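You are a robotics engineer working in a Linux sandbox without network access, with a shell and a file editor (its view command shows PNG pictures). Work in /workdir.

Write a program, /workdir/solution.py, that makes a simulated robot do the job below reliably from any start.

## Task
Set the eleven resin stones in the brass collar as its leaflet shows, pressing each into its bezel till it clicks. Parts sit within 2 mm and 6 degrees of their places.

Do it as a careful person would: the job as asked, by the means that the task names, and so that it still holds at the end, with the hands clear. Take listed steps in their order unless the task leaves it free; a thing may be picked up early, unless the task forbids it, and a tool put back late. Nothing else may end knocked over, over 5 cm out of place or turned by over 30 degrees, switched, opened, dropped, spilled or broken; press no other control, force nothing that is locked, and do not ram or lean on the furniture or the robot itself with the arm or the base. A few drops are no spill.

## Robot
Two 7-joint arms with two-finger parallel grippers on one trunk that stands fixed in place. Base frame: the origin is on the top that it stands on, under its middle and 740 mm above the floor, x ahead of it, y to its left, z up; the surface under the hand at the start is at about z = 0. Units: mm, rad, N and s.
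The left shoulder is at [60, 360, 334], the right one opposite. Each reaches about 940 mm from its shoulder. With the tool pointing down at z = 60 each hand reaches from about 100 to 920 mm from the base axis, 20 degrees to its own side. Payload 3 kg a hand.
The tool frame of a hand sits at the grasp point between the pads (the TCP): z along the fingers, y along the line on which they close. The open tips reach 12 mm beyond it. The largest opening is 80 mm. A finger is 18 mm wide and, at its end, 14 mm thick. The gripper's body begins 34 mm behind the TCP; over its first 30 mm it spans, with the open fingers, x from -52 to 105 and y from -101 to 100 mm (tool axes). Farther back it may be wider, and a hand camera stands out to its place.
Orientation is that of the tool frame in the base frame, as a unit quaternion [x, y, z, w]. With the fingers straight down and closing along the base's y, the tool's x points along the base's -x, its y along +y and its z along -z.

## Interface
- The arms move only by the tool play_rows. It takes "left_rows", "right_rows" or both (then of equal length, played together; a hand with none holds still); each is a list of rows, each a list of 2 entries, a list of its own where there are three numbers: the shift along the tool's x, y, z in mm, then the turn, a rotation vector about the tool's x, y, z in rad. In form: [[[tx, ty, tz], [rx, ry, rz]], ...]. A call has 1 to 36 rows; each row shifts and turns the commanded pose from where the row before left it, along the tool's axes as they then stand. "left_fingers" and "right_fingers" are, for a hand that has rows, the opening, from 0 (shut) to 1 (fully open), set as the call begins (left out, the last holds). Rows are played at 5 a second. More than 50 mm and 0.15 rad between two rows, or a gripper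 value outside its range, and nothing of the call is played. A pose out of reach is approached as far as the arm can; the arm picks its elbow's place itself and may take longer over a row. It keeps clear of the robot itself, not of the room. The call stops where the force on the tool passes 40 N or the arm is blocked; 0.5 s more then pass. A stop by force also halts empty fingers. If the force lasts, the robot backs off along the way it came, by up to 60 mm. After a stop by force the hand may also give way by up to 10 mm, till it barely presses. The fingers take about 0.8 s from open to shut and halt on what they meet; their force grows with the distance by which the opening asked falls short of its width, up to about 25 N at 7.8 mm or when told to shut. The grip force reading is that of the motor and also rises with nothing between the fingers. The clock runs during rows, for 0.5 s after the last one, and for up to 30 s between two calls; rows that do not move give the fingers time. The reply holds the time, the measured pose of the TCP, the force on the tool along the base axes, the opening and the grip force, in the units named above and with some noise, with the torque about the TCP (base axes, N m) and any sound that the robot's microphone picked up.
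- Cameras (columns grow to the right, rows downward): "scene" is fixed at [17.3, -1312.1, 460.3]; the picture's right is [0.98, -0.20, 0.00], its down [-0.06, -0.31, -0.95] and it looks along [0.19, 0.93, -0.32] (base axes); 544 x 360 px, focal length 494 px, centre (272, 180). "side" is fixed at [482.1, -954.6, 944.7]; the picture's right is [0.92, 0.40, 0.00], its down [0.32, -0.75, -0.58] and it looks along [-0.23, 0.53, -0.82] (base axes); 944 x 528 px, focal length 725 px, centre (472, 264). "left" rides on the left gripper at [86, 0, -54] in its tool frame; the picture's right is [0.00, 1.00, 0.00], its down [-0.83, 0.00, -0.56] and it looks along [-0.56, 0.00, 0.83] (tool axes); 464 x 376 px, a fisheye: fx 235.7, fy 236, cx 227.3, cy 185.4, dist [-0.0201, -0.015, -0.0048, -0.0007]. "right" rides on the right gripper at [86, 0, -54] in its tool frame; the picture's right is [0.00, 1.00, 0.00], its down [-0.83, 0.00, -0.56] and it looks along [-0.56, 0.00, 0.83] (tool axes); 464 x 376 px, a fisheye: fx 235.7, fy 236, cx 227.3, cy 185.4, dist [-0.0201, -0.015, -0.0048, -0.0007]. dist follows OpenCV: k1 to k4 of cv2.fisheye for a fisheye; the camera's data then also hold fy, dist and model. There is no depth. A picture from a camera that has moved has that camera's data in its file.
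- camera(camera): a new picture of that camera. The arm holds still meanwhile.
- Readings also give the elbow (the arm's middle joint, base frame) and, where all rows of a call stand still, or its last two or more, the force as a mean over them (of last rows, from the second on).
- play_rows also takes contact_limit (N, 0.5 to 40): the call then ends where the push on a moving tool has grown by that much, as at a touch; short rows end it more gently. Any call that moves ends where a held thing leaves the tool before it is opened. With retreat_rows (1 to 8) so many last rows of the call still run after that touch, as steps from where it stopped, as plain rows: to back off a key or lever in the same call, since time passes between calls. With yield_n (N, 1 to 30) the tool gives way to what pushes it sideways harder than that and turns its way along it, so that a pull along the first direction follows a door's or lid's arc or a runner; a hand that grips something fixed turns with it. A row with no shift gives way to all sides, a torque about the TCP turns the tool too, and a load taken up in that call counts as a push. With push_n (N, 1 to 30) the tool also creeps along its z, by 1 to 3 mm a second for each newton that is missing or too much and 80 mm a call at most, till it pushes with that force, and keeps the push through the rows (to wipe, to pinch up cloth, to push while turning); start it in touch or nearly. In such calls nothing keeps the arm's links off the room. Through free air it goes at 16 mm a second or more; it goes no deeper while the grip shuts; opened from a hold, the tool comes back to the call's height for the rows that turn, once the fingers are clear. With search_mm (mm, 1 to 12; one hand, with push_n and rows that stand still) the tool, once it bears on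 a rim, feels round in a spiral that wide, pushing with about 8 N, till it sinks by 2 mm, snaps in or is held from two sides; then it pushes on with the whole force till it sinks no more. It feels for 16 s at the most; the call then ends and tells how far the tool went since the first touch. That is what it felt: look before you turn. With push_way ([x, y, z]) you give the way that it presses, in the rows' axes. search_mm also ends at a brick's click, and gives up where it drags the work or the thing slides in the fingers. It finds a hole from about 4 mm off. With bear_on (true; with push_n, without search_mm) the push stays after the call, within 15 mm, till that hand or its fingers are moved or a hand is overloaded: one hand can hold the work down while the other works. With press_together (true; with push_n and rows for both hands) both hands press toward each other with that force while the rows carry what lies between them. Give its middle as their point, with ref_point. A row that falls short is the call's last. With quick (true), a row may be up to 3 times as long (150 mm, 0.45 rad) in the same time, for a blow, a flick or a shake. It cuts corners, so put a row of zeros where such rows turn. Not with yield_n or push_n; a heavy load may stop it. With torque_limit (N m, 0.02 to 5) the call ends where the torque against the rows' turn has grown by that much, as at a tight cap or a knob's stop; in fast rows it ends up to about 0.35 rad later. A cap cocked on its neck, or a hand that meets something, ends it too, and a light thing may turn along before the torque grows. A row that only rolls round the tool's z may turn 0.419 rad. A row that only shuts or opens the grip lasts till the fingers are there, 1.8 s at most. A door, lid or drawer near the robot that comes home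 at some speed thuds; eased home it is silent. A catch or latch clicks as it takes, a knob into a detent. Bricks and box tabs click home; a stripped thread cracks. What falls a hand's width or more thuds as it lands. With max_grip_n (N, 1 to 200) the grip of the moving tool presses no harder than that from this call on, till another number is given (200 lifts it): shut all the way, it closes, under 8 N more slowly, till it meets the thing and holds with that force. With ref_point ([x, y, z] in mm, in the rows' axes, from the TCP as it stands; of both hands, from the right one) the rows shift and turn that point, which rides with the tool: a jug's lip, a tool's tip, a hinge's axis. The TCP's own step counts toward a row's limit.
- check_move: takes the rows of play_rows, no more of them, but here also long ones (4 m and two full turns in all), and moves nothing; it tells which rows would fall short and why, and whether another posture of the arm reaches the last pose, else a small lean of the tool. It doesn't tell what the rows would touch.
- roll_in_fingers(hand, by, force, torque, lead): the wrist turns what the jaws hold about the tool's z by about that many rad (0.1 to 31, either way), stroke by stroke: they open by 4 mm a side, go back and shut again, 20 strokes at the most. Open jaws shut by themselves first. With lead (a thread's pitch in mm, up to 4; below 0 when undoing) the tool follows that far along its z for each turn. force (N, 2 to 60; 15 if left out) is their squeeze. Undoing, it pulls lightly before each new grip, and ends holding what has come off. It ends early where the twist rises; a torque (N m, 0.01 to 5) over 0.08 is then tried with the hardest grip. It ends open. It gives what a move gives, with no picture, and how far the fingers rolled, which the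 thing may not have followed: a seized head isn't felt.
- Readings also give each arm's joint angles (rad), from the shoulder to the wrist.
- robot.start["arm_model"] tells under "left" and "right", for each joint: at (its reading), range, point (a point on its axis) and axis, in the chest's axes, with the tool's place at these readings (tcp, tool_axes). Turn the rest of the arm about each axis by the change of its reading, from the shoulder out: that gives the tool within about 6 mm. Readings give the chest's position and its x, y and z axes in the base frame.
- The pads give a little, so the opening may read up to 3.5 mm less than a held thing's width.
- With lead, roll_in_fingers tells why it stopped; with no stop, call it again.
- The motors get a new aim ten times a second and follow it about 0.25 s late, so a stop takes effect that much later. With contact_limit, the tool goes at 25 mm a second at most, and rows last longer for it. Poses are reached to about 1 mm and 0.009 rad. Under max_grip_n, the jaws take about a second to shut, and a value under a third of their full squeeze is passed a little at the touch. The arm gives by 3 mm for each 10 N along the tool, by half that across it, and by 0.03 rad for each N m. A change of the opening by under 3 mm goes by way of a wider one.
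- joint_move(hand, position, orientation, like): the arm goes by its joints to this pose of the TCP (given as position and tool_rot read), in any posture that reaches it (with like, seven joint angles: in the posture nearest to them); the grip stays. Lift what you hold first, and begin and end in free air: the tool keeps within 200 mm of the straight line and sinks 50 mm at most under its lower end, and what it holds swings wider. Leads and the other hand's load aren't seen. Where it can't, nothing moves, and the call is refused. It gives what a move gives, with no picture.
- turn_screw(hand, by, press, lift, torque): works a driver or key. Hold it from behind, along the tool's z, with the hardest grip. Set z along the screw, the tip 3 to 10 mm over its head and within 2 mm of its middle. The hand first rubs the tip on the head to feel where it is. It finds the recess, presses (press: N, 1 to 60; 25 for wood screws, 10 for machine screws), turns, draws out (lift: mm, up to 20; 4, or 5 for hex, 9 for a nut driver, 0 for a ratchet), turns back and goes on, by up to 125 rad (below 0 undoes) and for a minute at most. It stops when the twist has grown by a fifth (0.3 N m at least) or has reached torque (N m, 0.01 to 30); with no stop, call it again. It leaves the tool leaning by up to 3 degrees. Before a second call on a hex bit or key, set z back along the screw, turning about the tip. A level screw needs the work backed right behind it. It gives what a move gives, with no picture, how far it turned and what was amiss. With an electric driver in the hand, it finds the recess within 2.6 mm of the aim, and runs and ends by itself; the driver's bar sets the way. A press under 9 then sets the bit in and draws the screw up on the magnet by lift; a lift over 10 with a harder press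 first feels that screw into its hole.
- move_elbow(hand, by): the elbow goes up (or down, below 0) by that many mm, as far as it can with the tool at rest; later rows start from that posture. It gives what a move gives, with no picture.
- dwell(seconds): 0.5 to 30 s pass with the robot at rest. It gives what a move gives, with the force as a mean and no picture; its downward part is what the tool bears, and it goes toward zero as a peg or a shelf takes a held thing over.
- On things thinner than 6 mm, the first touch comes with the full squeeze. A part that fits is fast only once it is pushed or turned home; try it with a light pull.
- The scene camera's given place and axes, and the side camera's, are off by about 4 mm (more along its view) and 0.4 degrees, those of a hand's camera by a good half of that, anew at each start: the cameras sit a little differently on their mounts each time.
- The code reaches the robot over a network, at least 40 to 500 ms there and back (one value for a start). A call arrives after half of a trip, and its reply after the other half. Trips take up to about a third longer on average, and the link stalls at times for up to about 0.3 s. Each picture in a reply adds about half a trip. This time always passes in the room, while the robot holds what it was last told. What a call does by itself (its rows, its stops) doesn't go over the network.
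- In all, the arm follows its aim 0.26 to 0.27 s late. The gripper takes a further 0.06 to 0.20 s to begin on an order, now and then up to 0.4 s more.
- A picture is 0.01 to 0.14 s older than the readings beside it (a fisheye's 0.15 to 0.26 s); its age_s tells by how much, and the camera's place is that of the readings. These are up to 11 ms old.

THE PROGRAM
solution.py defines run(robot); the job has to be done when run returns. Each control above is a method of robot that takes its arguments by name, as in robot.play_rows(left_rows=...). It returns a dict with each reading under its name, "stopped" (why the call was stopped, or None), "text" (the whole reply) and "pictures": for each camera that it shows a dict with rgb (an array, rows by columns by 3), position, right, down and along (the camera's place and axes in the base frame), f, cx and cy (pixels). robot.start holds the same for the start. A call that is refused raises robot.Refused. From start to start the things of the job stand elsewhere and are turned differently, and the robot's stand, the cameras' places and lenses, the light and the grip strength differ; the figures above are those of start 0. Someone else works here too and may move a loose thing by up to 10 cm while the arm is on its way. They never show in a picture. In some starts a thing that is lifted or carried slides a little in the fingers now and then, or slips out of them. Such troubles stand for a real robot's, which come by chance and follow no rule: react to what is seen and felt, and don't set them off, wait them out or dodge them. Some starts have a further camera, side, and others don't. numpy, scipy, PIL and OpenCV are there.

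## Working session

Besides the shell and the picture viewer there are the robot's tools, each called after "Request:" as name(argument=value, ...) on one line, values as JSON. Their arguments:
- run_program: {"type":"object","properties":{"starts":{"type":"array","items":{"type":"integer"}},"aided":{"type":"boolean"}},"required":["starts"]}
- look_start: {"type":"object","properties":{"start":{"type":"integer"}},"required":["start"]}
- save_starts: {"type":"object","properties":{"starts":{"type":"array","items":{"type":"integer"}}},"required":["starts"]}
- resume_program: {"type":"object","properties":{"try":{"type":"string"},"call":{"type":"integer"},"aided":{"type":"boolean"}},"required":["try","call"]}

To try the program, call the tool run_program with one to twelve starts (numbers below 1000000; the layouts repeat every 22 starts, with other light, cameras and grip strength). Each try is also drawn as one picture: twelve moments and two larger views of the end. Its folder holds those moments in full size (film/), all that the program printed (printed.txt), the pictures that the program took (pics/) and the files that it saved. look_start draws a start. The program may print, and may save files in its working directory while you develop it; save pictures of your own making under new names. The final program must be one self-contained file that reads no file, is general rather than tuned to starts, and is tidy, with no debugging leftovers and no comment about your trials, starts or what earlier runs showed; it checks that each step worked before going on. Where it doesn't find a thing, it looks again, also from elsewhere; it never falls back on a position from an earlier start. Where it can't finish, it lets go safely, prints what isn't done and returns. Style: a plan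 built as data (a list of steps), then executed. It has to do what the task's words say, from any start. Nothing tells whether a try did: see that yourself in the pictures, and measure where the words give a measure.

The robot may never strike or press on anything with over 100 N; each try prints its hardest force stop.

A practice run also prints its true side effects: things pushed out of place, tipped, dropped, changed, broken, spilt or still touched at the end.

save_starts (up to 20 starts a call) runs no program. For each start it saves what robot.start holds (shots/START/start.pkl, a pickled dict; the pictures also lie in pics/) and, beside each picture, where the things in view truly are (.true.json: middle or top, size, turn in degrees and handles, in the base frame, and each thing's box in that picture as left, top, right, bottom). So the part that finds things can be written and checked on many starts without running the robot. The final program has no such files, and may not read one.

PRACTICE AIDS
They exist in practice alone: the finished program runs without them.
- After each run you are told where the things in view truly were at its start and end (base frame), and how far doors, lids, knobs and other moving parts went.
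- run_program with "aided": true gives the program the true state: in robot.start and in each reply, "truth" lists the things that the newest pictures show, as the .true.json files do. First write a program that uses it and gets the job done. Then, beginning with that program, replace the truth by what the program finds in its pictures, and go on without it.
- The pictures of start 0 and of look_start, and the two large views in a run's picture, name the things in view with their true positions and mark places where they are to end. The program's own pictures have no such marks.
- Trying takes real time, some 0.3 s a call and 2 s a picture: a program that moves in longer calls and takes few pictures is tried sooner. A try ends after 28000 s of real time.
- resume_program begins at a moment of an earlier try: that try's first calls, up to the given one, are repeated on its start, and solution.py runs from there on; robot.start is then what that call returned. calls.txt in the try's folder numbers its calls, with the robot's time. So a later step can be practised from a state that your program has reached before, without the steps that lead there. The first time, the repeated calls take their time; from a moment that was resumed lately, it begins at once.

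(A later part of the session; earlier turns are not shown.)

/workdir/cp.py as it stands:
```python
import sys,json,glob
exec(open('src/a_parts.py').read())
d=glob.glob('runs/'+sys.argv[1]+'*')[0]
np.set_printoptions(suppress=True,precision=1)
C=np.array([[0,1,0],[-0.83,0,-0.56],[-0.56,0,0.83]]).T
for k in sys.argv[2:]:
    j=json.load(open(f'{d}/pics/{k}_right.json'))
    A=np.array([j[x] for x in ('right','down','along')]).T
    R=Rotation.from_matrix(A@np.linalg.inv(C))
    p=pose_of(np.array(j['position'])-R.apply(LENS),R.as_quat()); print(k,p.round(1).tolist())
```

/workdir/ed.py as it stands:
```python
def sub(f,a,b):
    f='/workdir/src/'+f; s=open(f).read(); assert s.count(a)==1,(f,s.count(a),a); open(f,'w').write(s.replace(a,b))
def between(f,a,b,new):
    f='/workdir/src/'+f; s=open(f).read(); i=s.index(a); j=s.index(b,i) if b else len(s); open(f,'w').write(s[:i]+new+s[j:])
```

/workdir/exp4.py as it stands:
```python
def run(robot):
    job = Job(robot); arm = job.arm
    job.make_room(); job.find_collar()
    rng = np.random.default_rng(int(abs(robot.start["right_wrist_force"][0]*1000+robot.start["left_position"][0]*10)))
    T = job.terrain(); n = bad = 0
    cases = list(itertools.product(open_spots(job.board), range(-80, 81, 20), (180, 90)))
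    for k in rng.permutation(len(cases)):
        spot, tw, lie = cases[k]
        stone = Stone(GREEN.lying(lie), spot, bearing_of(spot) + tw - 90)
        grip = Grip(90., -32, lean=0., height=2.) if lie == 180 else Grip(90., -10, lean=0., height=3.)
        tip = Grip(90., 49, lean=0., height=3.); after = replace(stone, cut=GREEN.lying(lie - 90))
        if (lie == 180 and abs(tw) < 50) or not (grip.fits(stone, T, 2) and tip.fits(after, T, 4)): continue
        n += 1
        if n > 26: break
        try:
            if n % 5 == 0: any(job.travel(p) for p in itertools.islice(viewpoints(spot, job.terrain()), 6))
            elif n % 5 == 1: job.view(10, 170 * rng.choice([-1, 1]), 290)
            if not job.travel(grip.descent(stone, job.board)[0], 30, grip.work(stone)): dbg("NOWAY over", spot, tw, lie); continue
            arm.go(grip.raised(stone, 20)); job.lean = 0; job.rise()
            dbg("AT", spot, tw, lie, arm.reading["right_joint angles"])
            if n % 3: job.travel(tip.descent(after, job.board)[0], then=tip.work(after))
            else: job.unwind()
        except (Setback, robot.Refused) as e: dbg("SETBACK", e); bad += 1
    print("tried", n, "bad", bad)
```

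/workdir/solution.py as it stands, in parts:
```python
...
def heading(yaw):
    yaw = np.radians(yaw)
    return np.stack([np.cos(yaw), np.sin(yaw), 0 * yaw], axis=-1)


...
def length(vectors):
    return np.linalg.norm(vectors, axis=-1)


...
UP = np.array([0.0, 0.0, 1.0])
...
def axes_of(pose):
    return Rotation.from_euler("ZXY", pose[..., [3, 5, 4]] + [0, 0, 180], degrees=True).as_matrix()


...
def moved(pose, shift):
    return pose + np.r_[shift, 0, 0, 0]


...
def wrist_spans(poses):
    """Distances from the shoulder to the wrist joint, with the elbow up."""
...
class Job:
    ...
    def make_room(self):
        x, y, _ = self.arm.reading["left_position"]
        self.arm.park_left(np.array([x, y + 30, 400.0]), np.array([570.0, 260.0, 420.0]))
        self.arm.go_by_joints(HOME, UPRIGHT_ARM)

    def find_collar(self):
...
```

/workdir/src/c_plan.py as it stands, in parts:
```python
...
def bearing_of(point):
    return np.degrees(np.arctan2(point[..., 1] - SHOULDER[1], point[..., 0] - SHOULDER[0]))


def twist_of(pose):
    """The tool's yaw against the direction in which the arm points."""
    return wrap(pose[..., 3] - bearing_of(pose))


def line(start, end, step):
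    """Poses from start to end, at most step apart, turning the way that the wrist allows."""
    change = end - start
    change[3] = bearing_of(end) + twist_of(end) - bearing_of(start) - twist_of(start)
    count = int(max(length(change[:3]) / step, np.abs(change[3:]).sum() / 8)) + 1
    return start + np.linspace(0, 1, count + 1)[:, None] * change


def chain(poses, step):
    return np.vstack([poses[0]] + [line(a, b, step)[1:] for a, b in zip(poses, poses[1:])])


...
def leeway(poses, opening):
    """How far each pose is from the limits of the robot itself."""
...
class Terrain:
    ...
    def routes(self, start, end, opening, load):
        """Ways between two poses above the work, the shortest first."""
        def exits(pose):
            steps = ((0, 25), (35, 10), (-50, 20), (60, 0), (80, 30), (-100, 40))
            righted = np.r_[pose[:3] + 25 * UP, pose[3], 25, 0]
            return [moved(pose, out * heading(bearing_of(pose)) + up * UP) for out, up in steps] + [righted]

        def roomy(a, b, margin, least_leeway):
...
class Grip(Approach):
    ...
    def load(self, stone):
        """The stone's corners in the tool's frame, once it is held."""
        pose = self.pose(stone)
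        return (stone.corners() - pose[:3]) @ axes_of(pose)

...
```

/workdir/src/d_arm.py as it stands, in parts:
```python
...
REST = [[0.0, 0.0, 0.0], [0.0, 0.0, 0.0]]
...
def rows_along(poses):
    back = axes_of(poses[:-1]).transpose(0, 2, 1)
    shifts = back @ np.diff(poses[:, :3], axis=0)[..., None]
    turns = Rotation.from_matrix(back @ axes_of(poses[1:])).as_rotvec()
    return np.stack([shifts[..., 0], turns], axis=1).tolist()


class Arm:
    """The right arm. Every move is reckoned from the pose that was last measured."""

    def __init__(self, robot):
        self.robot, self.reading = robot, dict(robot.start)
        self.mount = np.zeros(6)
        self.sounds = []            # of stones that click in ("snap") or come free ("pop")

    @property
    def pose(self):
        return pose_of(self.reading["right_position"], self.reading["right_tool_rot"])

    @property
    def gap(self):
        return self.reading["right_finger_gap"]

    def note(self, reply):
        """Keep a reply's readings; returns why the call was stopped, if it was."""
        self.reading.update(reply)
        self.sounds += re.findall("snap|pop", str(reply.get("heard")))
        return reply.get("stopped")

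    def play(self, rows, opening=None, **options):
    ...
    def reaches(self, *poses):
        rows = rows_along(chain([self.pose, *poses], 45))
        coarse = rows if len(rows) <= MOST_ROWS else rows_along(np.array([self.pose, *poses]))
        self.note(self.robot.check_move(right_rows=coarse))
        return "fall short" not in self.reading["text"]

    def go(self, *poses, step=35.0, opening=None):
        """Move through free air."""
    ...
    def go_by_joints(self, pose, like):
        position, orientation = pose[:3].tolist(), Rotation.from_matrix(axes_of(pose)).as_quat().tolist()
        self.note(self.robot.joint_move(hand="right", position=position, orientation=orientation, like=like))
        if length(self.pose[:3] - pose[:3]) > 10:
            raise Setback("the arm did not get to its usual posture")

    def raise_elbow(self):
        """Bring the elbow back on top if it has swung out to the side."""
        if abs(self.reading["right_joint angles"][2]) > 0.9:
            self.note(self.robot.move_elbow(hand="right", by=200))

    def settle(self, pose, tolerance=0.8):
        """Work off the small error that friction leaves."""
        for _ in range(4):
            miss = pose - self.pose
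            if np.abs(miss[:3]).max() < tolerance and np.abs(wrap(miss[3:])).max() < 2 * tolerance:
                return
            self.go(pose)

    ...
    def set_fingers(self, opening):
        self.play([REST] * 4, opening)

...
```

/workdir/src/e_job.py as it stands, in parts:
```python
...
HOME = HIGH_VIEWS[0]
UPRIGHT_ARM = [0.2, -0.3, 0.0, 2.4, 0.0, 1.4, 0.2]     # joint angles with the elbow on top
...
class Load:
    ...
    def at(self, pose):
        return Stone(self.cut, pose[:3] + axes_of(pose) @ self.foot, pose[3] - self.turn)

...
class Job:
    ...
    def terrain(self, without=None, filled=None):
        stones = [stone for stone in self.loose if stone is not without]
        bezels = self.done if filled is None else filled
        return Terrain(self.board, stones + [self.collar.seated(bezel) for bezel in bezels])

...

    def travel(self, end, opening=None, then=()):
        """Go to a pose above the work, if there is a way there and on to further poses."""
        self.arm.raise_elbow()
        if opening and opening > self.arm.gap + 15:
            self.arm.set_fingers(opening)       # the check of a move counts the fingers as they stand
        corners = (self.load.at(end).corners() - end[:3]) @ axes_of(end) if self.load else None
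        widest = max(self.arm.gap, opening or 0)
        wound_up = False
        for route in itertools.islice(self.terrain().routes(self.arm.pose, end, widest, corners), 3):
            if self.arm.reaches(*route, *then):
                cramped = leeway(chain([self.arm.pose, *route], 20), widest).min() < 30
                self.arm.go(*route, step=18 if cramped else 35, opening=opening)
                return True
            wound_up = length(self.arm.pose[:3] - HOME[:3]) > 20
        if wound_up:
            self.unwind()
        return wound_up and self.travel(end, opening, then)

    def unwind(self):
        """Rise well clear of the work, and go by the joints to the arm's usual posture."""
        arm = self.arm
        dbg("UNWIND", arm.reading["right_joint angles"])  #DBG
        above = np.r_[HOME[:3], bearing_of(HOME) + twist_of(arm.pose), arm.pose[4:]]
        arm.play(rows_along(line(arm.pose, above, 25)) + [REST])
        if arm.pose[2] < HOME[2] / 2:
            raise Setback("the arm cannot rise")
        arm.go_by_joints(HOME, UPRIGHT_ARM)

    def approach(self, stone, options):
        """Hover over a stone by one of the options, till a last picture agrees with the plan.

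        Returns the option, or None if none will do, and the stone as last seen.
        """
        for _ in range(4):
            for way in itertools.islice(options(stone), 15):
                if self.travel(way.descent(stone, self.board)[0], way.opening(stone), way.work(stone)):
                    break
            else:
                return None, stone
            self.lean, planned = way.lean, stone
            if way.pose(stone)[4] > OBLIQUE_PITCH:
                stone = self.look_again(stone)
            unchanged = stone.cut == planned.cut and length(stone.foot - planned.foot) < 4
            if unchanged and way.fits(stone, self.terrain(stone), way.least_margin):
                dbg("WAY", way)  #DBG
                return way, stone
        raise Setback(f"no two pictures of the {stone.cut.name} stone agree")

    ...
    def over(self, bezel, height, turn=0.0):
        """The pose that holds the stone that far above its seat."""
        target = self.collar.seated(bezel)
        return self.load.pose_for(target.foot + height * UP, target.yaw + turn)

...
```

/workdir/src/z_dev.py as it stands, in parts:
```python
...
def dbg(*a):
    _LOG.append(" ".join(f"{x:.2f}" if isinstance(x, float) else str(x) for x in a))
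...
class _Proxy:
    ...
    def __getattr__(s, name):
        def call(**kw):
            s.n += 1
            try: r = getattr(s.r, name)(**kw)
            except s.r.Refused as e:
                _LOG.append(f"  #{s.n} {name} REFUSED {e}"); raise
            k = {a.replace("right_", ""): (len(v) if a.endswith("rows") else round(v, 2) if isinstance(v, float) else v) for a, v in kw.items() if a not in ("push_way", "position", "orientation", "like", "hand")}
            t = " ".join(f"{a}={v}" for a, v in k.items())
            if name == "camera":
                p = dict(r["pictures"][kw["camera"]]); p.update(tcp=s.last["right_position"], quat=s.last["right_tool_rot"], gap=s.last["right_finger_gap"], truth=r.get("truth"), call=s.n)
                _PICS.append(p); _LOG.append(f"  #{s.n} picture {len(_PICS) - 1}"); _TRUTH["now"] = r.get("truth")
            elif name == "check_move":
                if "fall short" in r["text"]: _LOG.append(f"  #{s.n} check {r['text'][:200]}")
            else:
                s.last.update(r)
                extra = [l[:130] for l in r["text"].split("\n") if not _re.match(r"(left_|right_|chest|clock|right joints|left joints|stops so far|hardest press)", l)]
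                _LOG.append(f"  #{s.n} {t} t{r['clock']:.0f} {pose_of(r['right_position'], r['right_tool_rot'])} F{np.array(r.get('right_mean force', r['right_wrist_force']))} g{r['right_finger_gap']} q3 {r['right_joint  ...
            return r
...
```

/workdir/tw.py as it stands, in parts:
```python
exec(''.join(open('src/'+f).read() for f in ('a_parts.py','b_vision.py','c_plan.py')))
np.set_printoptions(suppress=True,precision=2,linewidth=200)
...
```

```bash
cd /workdir && sed -i 's/extra = \[l\[:130\]/extra = [l[:300]/' src/z_dev.py; grep -n -B8 -A3 "cannot rise" runs/042_start317/log.txt | sed -E 's/F\[[^]]*\]//' | cut -c1-330; grep -n -B6 "UNWIND .1.939" runs/042_start317/log.txt | cut -c1-260
```

```text
38-  #44 rows=24 t95 [ 360.6 -220.9  204.2   -0.    25.1    0.1]  g30.4 q3 -1.9 Q[ 2.2  0.6 -1.9  2.6  0.7  1.4 -0.2] 
39-  #45 by=200 t97 [ 360.7 -221.   204.1   -0.    25.1    0.1]  g30.4 q3 -2.4 Q[ 2.8  0.3 -2.4  2.6  0.3  1.2  0.1] right hand out of reach, approached as far as the arm can: row 1
40-  #47 rows=14 fingers=0.38 t102 [ 355.9 -206.4   63.8   47.5   -9.9    0. ]  g30.4 q3 -2.7 Q[ 2.9 -0.2 -2.7  2.8 -1.5 -0.   0.8] 
41-  #48 rows=2 t103 [ 358.8 -205.2   36.6   47.5   -9.9   -0.1]  g30.4 q3 -2.7 Q[ 2.8 -0.4 -2.7  2.7 -1.8  0.1  1.1] 
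42-  #49 rows=4 t104 [ 357.2 -205.9   61.8   47.4   -9.9    0. ]  g30.4 q3 -2.6 Q[ 2.7 -0.3 -2.6  2.8 -1.5  0.   0.8] 
43-AT [ 355.3 -206.4    0. ] 20 90 [2.73, -0.255, -2.608, 2.791, -1.525, 0.014, 0.798]
44-UNWIND [2.73, -0.255, -2.608, 2.791, -1.525, 0.014, 0.798]
45-  #50 rows=12 t105 [ 357.8 -214.3   79.7   46.5   -9.8    0.2]  g30.4 q3 -2.4 Q[ 2.5 -0.1 -2.4  2.9 -1.1 -0.   0.4] right hand out of reach, approached as far as the arm can: row 1 (row 1: the arm would meet the robot's body; short by 3.0 mm and 
46:SETBACK the arm cannot rise
47-  #51 by=200 t107 [ 357.8 -214.    80.2   46.5   -9.9   -0.1]  g30.4 q3 -2.5 Q[ 2.7 -0.1 -2.5  3.  -0.8 -0.1  0.2] right hand out of reach, approached as far as the arm can: row 1
48-  #53 rows=11 fingers=0.38 t111 [ 355.2 -204.7   66.   107.2  -10.    -0. ]  g30.4 q3 -2.1 Q[ 2.2 -0.4 -2.1  2.9 -0.9  0.2 -0.9] 
49-  #54 rows=2 t113 [ 355.5 -204.5   34.6  107.5  -10.3   -0. ]  g30.4 q3 -2.4 Q[ 2.4 -0.5 -2.4  2.8 -1.1  0.2 -0.7] 
59-  #64 by=200 t133 [ 355.  -576.3   64.3  -56.2  -10.     0.1] F[-1.   0.6 -0.1] g30.4 q3 -2.7 Q[ 1.8 -0.2 -2.7  2.7 -1.4  0.1  1.5] right hand out of reach, approached as far as the arm can: row 1
60-  #66 rows=11 t136 [ 358.4 -580.1   65.2  -56.    48.7   -0.3] F[-0.3 -0.1 -0.2] g30.4 q3 -2.3 Q[ 1.5 -0.7 -2.3  2.2 -0.3  1.3  0.5] 
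61-  #67 by=200 t138 [ 358.9 -579.4   65.3  -56.    48.9   -0.2] F[ 0.3 -0.7 -0.1] g30.4 q3 -2.7 Q[ 1.9 -0.5 -2.7  2.2 -0.   1.3  0.3] right hand out of reach, approached as far as the arm can: row 1
62-  #68 check right hand would fall short: row 16, 17 (row 16: joint 3, 7 at its end (1 is at the shoulder); short by 24.0 mm and 0.0 rad; another posture of the arm reaches the last pose)
63-  #69 check right hand would fall short: row 16, 17 (row 16: joint 3, 7 at its end (1 is at the shoulder); short by 24.0 mm and 0.0 rad; another posture of the arm reaches the last pose)
64-  #70 check right hand would fall short: row 17, 18 (row 17: joint 3, 7 at its end (1 is at the shoulder); short by 25.0 mm and 0.0 rad; another posture of the arm reaches the last pose)
65:UNWIND [1.939, -0.536, -2.677, 2.211, -0.021, 1.278, 0.302]
```

```bash
cd /workdir && grep -c UNWIND runs/042_*/log.txt; python - <<'E'
from ed import *
between('e_job.py','    def travel(self, end','    def approach(self','''    def travel(self, end, opening=None, then=()):
        """Go to a pose above the work, if there is a way there and on to further poses."""
        self.raise_elbow()
        if opening and opening > self.arm.gap + 15:
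            self.arm.set_fingers(opening)       # the check of a move counts the fingers as they stand
        corners = (self.load.at(end).corners() - end[:3]) @ axes_of(end) if self.load else None
        widest, wound_up = max(self.arm.gap, opening or 0), False
        for route in itertools.islice(self.terrain().routes(self.arm.pose, end, widest, corners), 3):
            if self.arm.reaches(*route, *then):
                cramped = leeway(chain([self.arm.pose, *route], 20), widest).min() < 30
                self.arm.go(*route, step=18 if cramped else 35, opening=opening)
                return True
            wound_up = length(self.arm.pose[:3] - HOME[:3]) > 20
        return wound_up and self.unwind() and self.travel(end, opening, then)

    def raise_elbow(self):
        """Bring the elbow back on top if it has swung out to the side, or the shoulder has turned over."""
        if abs(self.arm.swivel) > 1.6:
            self.unwind()
        elif abs(self.arm.swivel) > 0.9:
            self.arm.move_elbow(200)

    def unwind(self):
        """Rise well clear of the work, and go by the joints to the arm's usual posture."""
        arm, pose = self.arm, self.arm.pose
        dbg("UNWIND", arm.reading["right_joint angles"])  #DBG
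        above = np.r_[HOME[:3], bearing_of(HOME) + twist_of(pose)]
        ways = ([righted(pose), np.r_[above, HOME[4:]]], [np.r_[above, pose[4:]]])
        way = next((way for way in ways if arm.reaches(*way)), ways[0])
        arm.play(rows_along(chain([pose, *way], 25)) + [REST])
        clear = arm.pose[2] > HOME[2] / 2
        if clear:
            arm.go_by_joints(HOME, UPRIGHT_ARM)
        return clear

''')
between('d_arm.py','    def raise_elbow(self):','    def settle(','''    def move_elbow(self, by):
        self.note(self.robot.move_elbow(hand="right", by=by))

''')
sub('d_arm.py','''    def note(self, reply):''','''    @property
    def swivel(self):
        """The turn of the upper arm about itself, in rad; zero with the elbow on top."""
        return self.reading["right_joint angles"][2]

    def note(self, reply):''')
sub('c_plan.py','''            righted = np.r_[pose[:3] + 25 * UP, pose[3], 25, 0]
            return [moved(pose, out * heading(bearing_of(pose)) + up * UP) for out, up in steps] + [righted]
''','''            outward = heading(bearing_of(pose))
            return [moved(pose, out * outward + up * UP) for out, up in steps] + [righted(pose)]
''')
sub('c_plan.py','''def line(start, end, step):''','''def righted(pose):
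    """A pose a little higher, at the pitch that suits the arm best."""
    return np.r_[pose[:3] + 25 * UP, pose[3], 25, 0]


def line(start, end, step):''')
E
sed -i 's/            else: job.unwind()/            elif not job.unwind(): dbg("NOWAY unwind"); bad += 1/; s/            if n % 3: job.travel(\(.*\))$/            if n % 3: bad += not job.travel(\1)/' exp4.py; tail -5 exp4.py
cat src/[a-e]_*.py exp4.py src/z_dev.py > solution.py; python -c "import solution"
```

```text
runs/042_start311/log.txt:8
runs/042_start317/log.txt:9
            dbg("AT", spot, tw, lie, arm.reading["right_joint angles"])
            if n % 3: bad += not job.travel(tip.descent(after, job.board)[0], then=tip.work(after))
            elif not job.unwind(): dbg("NOWAY unwind"); bad += 1
        except (Setback, robot.Refused) as e: dbg("SETBACK", e); bad += 1
    print("tried", n, "bad", bad)
```

Request:
run_program(starts=[317,312,315], aided=true)

```text
start 317: the program ran to its end; ended at 426 s after 202 calls; force stops 0; side effects: none; picture: runs/043_start317/film.png
truly, at the start (base frame, mm): oval teal stone middle [162.0, -613.0, 6.0], turned 15.0 degrees; square orange stone middle [180.0, -284.0, 6.0], turned -88.0 degrees; square orange stone middle [177.0, -541.0, 6.0], turned -145.0 degrees; oval purple stone middle [357.0, -580.0, 6.0], turned -66.0 degrees; oval purple stone middle [168.0, -203.0, 6.0], turned -114.0 degrees; round red stone middle [311.0, -558.0, 6.0], turned -58.0 degrees; round red stone middle [228.0, -137.0, 6.0], turned -112.0 degrees; round blue stone middle [216.0, -326.0, 6.0], turned -59.0 degrees; round blue stone middle [284.0, -645.0, 6.0], turned -112.0 degrees; six-sided green stone middle [369.0, -223.0, 6.0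], turned -85.0 degrees; six-sided green stone middle [394.0, -178.0, 6.0], turned -66.0 degrees; vial stopper middle [95.0, -814.0, 9.0], turned 90.0 degrees; orange bead vial middle [170.0, -785.0, 23.0], turned -90.0 degrees; green bead vial middle [170.0, -845.0, 23.0], turned -90.0 degrees; vial stopper middle [95.0, -870.0, 9.0], turned 90.0 degrees; teal bead vial middle [230.0, -785.0, 23.0], turned -90.0 degrees
truly, at the end (base frame, mm): oval teal stone middle [162.0, -613.0, 6.0], turned 15.0 degrees; square orange stone middle [180.0, -284.0, 6.0], turned -88.0 degrees; square orange stone middle [177.0, -541.0, 6.0], turned -145.0 degrees; oval purple stone middle [357.0, -580.0, 6.0], turned -66.0 degrees; oval purple stone middle [168.0, -203.0, 6.0], turned -114.0 degrees; round red stone middle [311.0, -558.0, 6.0], turned -58.0 degrees; round red stone middle [228.0, -137.0, 6.0], turned -112.0 degrees; round blue stone middle [216.0, -326.0, 6.0], turned -59.0 degrees; round blue stone middle [284.0, -645.0, 6.0], turned -112.0 degrees; six-sided green stone middle [369.0, -223.0, 6.0], turned -85.0 degrees; six-sided green stone middle [394.0, -178.0, 6.0], turned -66.0 degrees; brass collar middle [358.0, -390.0, 23.0], turned -90.0 degrees; comb bar middle [365.0, -50.0, 10.0], turned -90.0 degrees; loom cheek middle [264.0, -14.0, 26.0], turned -86.0 degrees; warp roller middle [373.0, 10.0, 12.0], turned -90.0 degrees; loom cheek middle [206.0, -14.0, 26.0], turned -94.0 degrees
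tried 27 bad 0

start 312: the program ran to its end; ended at 381 s after 195 calls; force stops 0; side effects: none; picture: runs/043_start312/film.png
truly, at the start (base frame, mm): oval teal stone middle [414.0, -412.0, 6.0], turned -43.0 degrees; square orange stone middle [194.0, -132.0, 6.0], turned -57.0 degrees; square orange stone middle [309.0, -355.0, 6.0], turned -142.0 degrees; oval purple stone middle [400.0, -340.0, 6.0], turned -28.0 degrees; oval purple stone middle [110.0, -81.0, 6.0], turned -165.0 degrees; round red stone middle [162.0, -257.0, 6.0], turned -108.0 degrees; round red stone middle [252.0, -50.0, 6.0], turned -58.0 degrees; round blue stone middle [314.0, 0.0, 6.0], turned -88.0 degrees; round blue stone middle [285.0, -403.0, 6.0], turned -95.0 degrees; six-sided green stone middle [357.0, -5.0, 6.0], turned -99.0 degrees; six-sided green stone middle [394.0, 75.0, 6.0], turned -23.0 degrees; collar leaflet middle [587.0, -249.0, 133.0], turned -89.0 degrees; clasp tin middle [290.0, -585.0, 9.0], turned -90.0 degrees; purple bead vial middle [290.0, -645.0, 23.0], turned -90.0 degrees; teal bead vial middle [230.0, -585.0, 23.0], turned -90.0 degrees; comb bar middle [365.0, 150.0, 10.0], turned -90.0 degrees
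truly, at the end (base frame, mm): oval teal stone middle [414.0, -412.0, 6.0], turned -43.0 degrees; square orange stone middle [194.0, -132.0, 6.0], turned -57.0 degrees; square orange stone middle [309.0, -355.0, 6.0], turned -142.0 degrees; oval purple stone middle [400.0, -340.0, 6.0], turned -28.0 degrees; oval purple stone middle [110.0, -81.0, 6.0], turned -165.0 degrees; round red stone middle [162.0, -257.0, 6.0], turned -108.0 degrees; round red stone middle [252.0, -50.0, 6.0], turned -58.0 degrees; round blue stone middle [314.0, 0.0, 6.0], turned -88.0 degrees; round blue stone middle [285.0, -403.0, 6.0], turned -95.0 degrees; six-sided green stone middle [357.0, -5.0, 6.0], turned -99.0 degrees; six-sided green stone middle [394.0, 75.0, 6.0], turned -23.0 degrees; brass collar middle [358.0, -190.0, 23.0], turned -90.0 degrees; comb bar middle [365.0, 150.0, 10.0], turned -90.0 degrees; loom cheek middle [264.0, 186.0, 26.0], turned -86.0 degrees; warp roller middle [373.0, 210.0, 12.0], turned -90.0 degrees; loom cheek middle [206.0, 186.0, 26.0], turned -94.0 degrees
tried 27 bad 0

start 315: the program ran to its end; ended at 448 s after 203 calls; force stops 0; side effects: none; picture: runs/043_start315/film.png
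truly, at the start (base frame, mm): oval teal stone middle [415.0, -643.0, 6.0], turned -43.0 degrees; square orange stone middle [135.0, -258.0, 6.0], turned -39.0 degrees; square orange stone middle [173.0, -549.0, 6.0], turned -137.0 degrees; oval purple stone middle [362.0, -595.0, 6.0], turned -31.0 degrees; oval purple stone middle [200.0, -201.0, 6.0], turned -148.0 degrees; round red stone middle [254.0, -524.0, 6.0], turned -120.0 degrees; round red stone middle [242.0, -205.0, 6.0], turned -126.0 degrees; round blue stone middle [216.0, -257.0, 6.0], turned -80.0 degrees; round blue stone middle [215.0, -602.0, 6.0], turned -126.0 degrees; six-sided green stone middle [371.0, -210.0, 6.0], turned -92.0 degrees; six-sided green stone middle [423.0, -211.0, 6.0], turned -17.0 degrees; vial stopper middle [95.0, -814.0, 9.0], turned 90.0 degrees; orange bead vial middle [170.0, -785.0, 23.0], turned -90.0 degrees; vial stopper middle [95.0, -870.0, 9.0], turned 90.0 degrees; green bead vial middle [170.0, -845.0, 23.0], turned -90.0 degrees; loom leaflet middle [614.0, 205.0, 133.0], turned -90.0 degrees
truly, at the end (base frame, mm): oval teal stone middle [415.0, -643.0, 6.0], turned -43.0 degrees; square orange stone middle [135.0, -258.0, 6.0], turned -39.0 degrees; square orange stone middle [173.0, -549.0, 6.0], turned -137.0 degrees; oval purple stone middle [362.0, -595.0, 6.0], turned -31.0 degrees; oval purple stone middle [200.0, -201.0, 6.0], turned -148.0 degrees; round red stone middle [254.0, -524.0, 6.0], turned -120.0 degrees; round red stone middle [242.0, -205.0, 6.0], turned -126.0 degrees; round blue stone middle [216.0, -257.0, 6.0], turned -80.0 degrees; round blue stone middle [215.0, -602.0, 6.0], turned -126.0 degrees; six-sided green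 stone middle [371.0, -210.0, 6.0], turned -92.0 degrees; six-sided green stone middle [423.0, -211.0, 6.0], turned -17.0 degrees; clasp tin middle [290.0, -785.0, 9.0], turned -90.0 degrees; teal bead vial middle [230.0, -785.0, 23.0], turned -90.0 degrees; brass collar middle [358.0, -390.0, 23.0], turned -90.0 degrees; orange bead vial middle [170.0, -785.0, 23.0], turned -90.0 degrees; purple bead vial middle [290.0, -845.0, 23.0], turned -90.0 degrees
tried 27 bad 0
```

```bash
cd /workdir && for d in runs/043_*; do echo $d; grep -c UNWIND $d/log.txt; grep -E "^(NOWAY|SETBACK|Trace)| check |out of reach|blocked" $d/log.txt | sed -E 's/F\[[^]]*\]//' | cut -c1-260 | head -20; grep -A3 UNWIND $d/log.txt | grep -oE "q3 \S+" | awk '{printf "%s ",$2}'; echo; done
```

```text
runs/043_start312
8
  #19 by=200 t36 [ 357.3 -376.7   62.1  -82.8  -10.1   -0.1]  g30.1 q3 -1.2 Q[ 1.3  0.2 -1.2  3.   0.   0.1  1.5] right hand out of reach, approached as far as the arm can: row 1
  #105 by=200 t212 [ 376.7 -397.5   63.   -86.5   -9.8   -0.1]  g30.1 q3 -1.0 Q[ 0.9  0.1 -1.   2.9 -0.5  0.1  1.9] right hand out of reach, approached as far as the arm can: row 1
-0.2 0.0 0.5 -0.6 0.0 0.2 0.6 0.0 0.4 -2.3 0.0 0.4 0.1 0.0 0.3 -0.2 0.0 0.0 0.1 0.0 0.3 -0.0 0.0 0.4 
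runs/043_start315
10
  #40 by=200 t86 [ 284.3 -165.2   63.8  -18.6  -10.    -0.2]  g30.3 q3 -0.9 Q[ 2.   0.2 -0.9  3.   0.8 -0.   0.6] right hand out of reach, approached as far as the arm can: row 1
  #65 by=200 t143 [ 322.4 -184.    64.2   93.7  -10.1    0.1]  g30.3 q3 1.1 Q[-0.6  0.2  1.1  3.   0.2 -0.  -1.4] right hand out of reach, approached as far as the arm can: row 1
  #68 check right hand would fall short: row 2, 3, 4 (row 2: the arm would meet the robot's body; short by 235.0 mm and 1.588 rad; another posture of the arm reaches the last pose)
  #83 by=200 t187 [ 302.  -556.5   64.1 -118.9  -10.    -0.2]  g30.3 q3 -1.0 Q[ 0.3  0.1 -1.   3.  -0.6  0.1  2. ] right hand out of reach, approached as far as the arm can: row 1
-0.1 0.0 -0.4 -2.4 0.0 -0.3 0.0 0.1 -0.2 -2.2 0.0 -0.4 -2.2 0.0 -0.5 0.4 0.0 0.7 -0.3 0.0 -0.3 -0.0 0.0 -0.1 0.0 0.0 -0.4 0.4 0.0 -0.3 
runs/043_start317
10
  #40 by=200 t84 [ 273.3 -555.5   64.8 -122.5  -10.2   -0.1]  g30.0 q3 -1.4 Q[ 0.7  0.1 -1.4  3.  -0.5  0.1  1.9] right hand out of reach, approached as far as the arm can: row 1
  #101 by=200 t216 [ 274.4 -578.6   62.9 -125.   -10.1   -0.2]  g30.0 q3 -1.2 Q[ 0.4  0.2 -1.2  3.  -0.4  0.1  1.9] right hand out of reach, approached as far as the arm can: row 1
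  #125 by=200 t262 [ 273.7 -578.3   62.4 -105.3  -10.     0.3]  g30.0 q3 -1.0 Q[ 0.   0.1 -1.   2.9 -1.1  0.   2. ] right hand out of reach, approached as far as the arm can: row 1
  #132 by=200 t274 [ 314.1 -557.3   63.5 -117.6  -10.1    0.3]  g30.0 q3 -0.9 Q[ 0.3  0.1 -0.9  2.9 -0.6  0.1  2. ] right hand out of reach, approached as far as the arm can: row 1
0.3 0.0 -0.7 -0.8 0.0 0.1 0.1 0.0 -0.1 -2.2 0.0 -0.4 0.2 0.0 -1.1 0.2 0.0 0.1 0.2 0.0 1.9 0.8 0.0 0.1 -0.0 0.0 0.6 -0.2 0.0 -0.4 
```

```bash
cd /workdir && python cp.py 037_start315 $(ls runs/037_start315/pics | grep right.png | cut -c1-3 | tail -n +2 | tr '\n' ' ') | awk 'NR>34 && NR<75'
```

```text
277 [358.0, -391.9, 208.3, -0.0, 24.9, 0.1]
281 [368.4, -224.9, 207.8, -0.0, 24.9, 0.1]
287 [233.5, -578.3, 68.9, -25.1, 24.7, -0.1]
302 [369.2, -564.0, 208.6, -0.3, 24.8, -0.2]
306 [356.7, -391.3, 209.3, 0.2, 24.6, 0.2]
310 [369.4, -224.4, 210.3, -0.3, 25.0, 0.1]
314 [327.2, -460.6, 93.7, -20.7, 24.8, 0.2]
319 [311.6, -448.1, 68.6, 21.9, 24.8, 0.4]
332 [310.0, -659.5, 68.5, -68.8, 24.6, -0.2]
341 [317.9, -655.2, 71.5, -49.0, 25.0, 0.1]
345 [311.6, -660.6, 68.4, -68.5, 24.8, -0.4]
357 [369.5, -563.3, 208.0, -0.1, 24.8, 0.4]
361 [357.2, -394.8, 207.5, -0.0, 24.8, -0.0]
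365 [366.0, -222.8, 206.9, -0.0, 24.8, 0.0]
370 [338.4, -625.8, 70.2, -47.7, 24.8, 0.1]
380 [312.4, -431.5, 53.9, -89.1, 25.1, -0.1]
390 [312.4, -486.5, 77.7, -89.5, 24.8, 0.2]
398 [368.3, -561.9, 207.8, -0.2, 25.2, -0.0]
402 [357.6, -393.8, 207.7, 0.2, 24.6, 0.1]
406 [367.3, -223.7, 209.9, 0.2, 24.5, 0.1]
410 [182.4, -174.9, 68.2, 125.7, 34.4, 0.2]
414 [177.1, -155.2, 78.5, 117.2, 24.9, 0.0]
426 [336.1, -327.3, 54.2, 0.6, 34.6, -0.1]
438 [389.9, -328.4, 78.1, 0.4, 24.6, 0.1]
442 [357.0, -620.9, 69.0, -111.1, 24.9, 0.1]
446 [349.1, -654.0, 78.0, -108.3, 24.6, -0.2]
458 [334.8, -460.1, 52.2, 0.9, 24.8, -0.0]
472 [390.0, -460.1, 78.4, 0.2, 24.9, -0.1]
476 [257.9, -194.1, 69.6, 39.2, 24.7, 0.1]
488 [362.7, -312.9, 53.5, -9.3, 24.9, 0.1]
500 [418.4, -321.9, 78.1, -9.3, 24.9, 0.1]
504 [237.3, -556.3, 67.6, -95.2, 24.7, 0.1]
516 [364.5, -475.6, 51.1, -39.2, 25.0, 0.0]
526 [409.7, -512.1, 78.8, -39.2, 24.9, -0.2]
530 [219.7, -259.7, 67.3, -10.6, 34.8, 0.1]
541 [270.7, -373.4, 52.0, 0.4, 34.7, 0.1]
554 [325.8, -374.0, 78.8, 0.4, 25.1, -0.0]
558 [228.2, -621.5, 68.0, -56.5, 24.4, 0.1]
567 [269.7, -416.5, 54.6, -19.5, 24.9, -0.3]
578 [323.5, -435.7, 76.8, -19.5, 24.9, -0.2]
```

```bash
cd /workdir && cat > exp5.py <<'E'

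def run(robot):
    job = Job(robot); arm = job.arm
    job.make_room(); job.find_collar()
    n = bad = 0
    A = np.array([312.4, -486.5, 77.7, -89.5, 25, 0]); B = np.array([182.4, -174.9, 68.2, 125.7, 35, 0])
    rng = np.random.default_rng(int(abs(robot.start["right_wrist_force"][0]*1000+robot.start["left_position"][0]*10)))
    for k in range(16):
        for pose, op in ((A, 21), (B, 24)):
            pose = pose + (k > 1) * np.r_[rng.uniform(-20, 20, 2), 0, rng.uniform(-15, 15), rng.choice([0, -5]), 0]
            try:
                route = next(job.terrain().routes(arm.pose, pose, op, None), None)
                if route is None: continue
                P = chain([arm.pose, *route], 10); L = leeway(P, op)
                dbg("ROUTE", len(route), "leeway", L.min(), "span", wrist_spans(P).min(), "at", P[L.argmin()])
                job.travel(pose, op); n += 1
            except (Setback, robot.Refused) as e:
                dbg("SETBACK", e, arm.pose, leeway(arm.pose[None], op), wrist_spans(arm.pose[None])); bad += 1
    print("tried", n, "bad", bad)
E
cat src/[a-e]_*.py exp5.py src/z_dev.py > solution.py; python -c "import solution"
```

```text
(no output)
```

Request:
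run_program(starts=[315,337], aided=true)

```text
start 315: the program ran to its end; ended at 285 s after 90 calls; force stops 0; side effects: none; picture: runs/044_start315/film.png
truly, at the start (base frame, mm): oval teal stone middle [415.0, -643.0, 6.0], turned -43.0 degrees; square orange stone middle [135.0, -258.0, 6.0], turned -39.0 degrees; square orange stone middle [173.0, -549.0, 6.0], turned -137.0 degrees; oval purple stone middle [362.0, -595.0, 6.0], turned -31.0 degrees; oval purple stone middle [200.0, -201.0, 6.0], turned -148.0 degrees; round red stone middle [254.0, -524.0, 6.0], turned -120.0 degrees; round red stone middle [242.0, -205.0, 6.0], turned -126.0 degrees; round blue stone middle [216.0, -257.0, 6.0], turned -80.0 degrees; round blue stone middle [215.0, -602.0, 6.0], turned -126.0 degrees; six-sided green stone middle [371.0, -210.0, 6.0], turned -92.0 degrees; six-sided green stone middle [423.0, -211.0, 6.0], turned -17.0 degrees; vial stopper middle [95.0, -814.0, 9.0], turned 90.0 degrees; orange bead vial middle [170.0, -785.0, 23.0], turned -90.0 degrees; vial stopper middle [95.0, -870.0, 9.0], turned 90.0 degrees; green bead vial middle [170.0, -845.0, 23.0], turned -90.0 degrees; loom leaflet middle [614.0, 205.0, 133.0], turned -90.0 degrees
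truly, at the end (base frame, mm): oval teal stone middle [415.0, -643.0, 6.0], turned -43.0 degrees; square orange stone middle [135.0, -258.0, 6.0], turned -39.0 degrees; square orange stone middle [173.0, -549.0, 6.0], turned -137.0 degrees; oval purple stone middle [362.0, -595.0, 6.0], turned -31.0 degrees; oval purple stone middle [200.0, -201.0, 6.0], turned -148.0 degrees; round red stone middle [254.0, -524.0, 6.0], turned -120.0 degrees; round red stone middle [242.0, -205.0, 6.0], turned -126.0 degrees; round blue stone middle [216.0, -257.0, 6.0], turned -80.0 degrees; round blue stone middle [215.0, -602.0, 6.0], turned -126.0 degrees; six-sided green stone middle [371.0, -210.0, 6.0], turned -92.0 degrees; six-sided green stone middle [423.0, -211.0, 6.0], turned -17.0 degrees; loom cheek middle [206.0, -14.0, 26.0], turned -94.0 degrees; loom cheek middle [264.0, -14.0, 26.0], turned -86.0 degrees; comb bar middle [365.0, -50.0, 10.0], turned -90.0 degrees; brass collar middle [358.0, -390.0, 23.0], turned -90.0 degrees; spool pin middle [217.0, 83.0, 34.0], turned -90.0 degrees
tried 29 bad 3

start 337: the program ran to its end; ended at 261 s after 110 calls; force stops 0; side effects: none; picture: runs/044_start337/film.png
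truly, at the start (base frame, mm): oval teal stone middle [415.0, -643.0, 6.0], turned -43.0 degrees; square orange stone middle [135.0, -258.0, 6.0], turned -39.0 degrees; square orange stone middle [173.0, -549.0, 6.0], turned -137.0 degrees; oval purple stone middle [362.0, -595.0, 6.0], turned -31.0 degrees; oval purple stone middle [200.0, -201.0, 6.0], turned -148.0 degrees; round red stone middle [254.0, -524.0, 6.0], turned -120.0 degrees; round red stone middle [242.0, -205.0, 6.0], turned -126.0 degrees; round blue stone middle [216.0, -257.0, 6.0], turned -80.0 degrees; round blue stone middle [215.0, -602.0, 6.0], turned -126.0 degrees; six-sided green stone middle [371.0, -210.0, 6.0], turned -92.0 degrees; six-sided green stone middle [423.0, -211.0, 6.0], turned -17.0 degrees; vial stopper middle [95.0, -814.0, 9.0], turned 90.0 degrees; orange bead vial middle [170.0, -785.0, 23.0], turned -90.0 degrees; green bead vial middle [170.0, -845.0, 23.0], turned -90.0 degrees; vial stopper middle [95.0, -870.0, 9.0], turned 90.0 degrees; blue thread spool middle [475.0, 90.0, 18.0], turned -90.0 degrees
truly, at the end (base frame, mm): oval teal stone middle [415.0, -643.0, 6.0], turned -43.0 degrees; square orange stone middle [135.0, -258.0, 6.0], turned -39.0 degrees; square orange stone middle [173.0, -549.0, 6.0], turned -137.0 degrees; oval purple stone middle [362.0, -595.0, 6.0], turned -31.0 degrees; oval purple stone middle [200.0, -201.0, 6.0], turned -148.0 degrees; round red stone middle [254.0, -524.0, 6.0], turned -120.0 degrees; round red stone middle [242.0, -205.0, 6.0], turned -126.0 degrees; round blue stone middle [216.0, -257.0, 6.0], turned -80.0 degrees; round blue stone middle [215.0, -602.0, 6.0], turned -126.0 degrees; six-sided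 green stone middle [371.0, -210.0, 6.0], turned -92.0 degrees; six-sided green stone middle [423.0, -211.0, 6.0], turned -17.0 degrees; loom cheek middle [206.0, -14.0, 26.0], turned -94.0 degrees; loom cheek middle [264.0, -14.0, 26.0], turned -86.0 degrees; comb bar middle [365.0, -50.0, 10.0], turned -90.0 degrees; brass collar middle [358.0, -390.0, 23.0], turned -90.0 degrees; spool pin middle [217.0, 83.0, 34.0], turned -90.0 degrees
tried 30 bad 2
```

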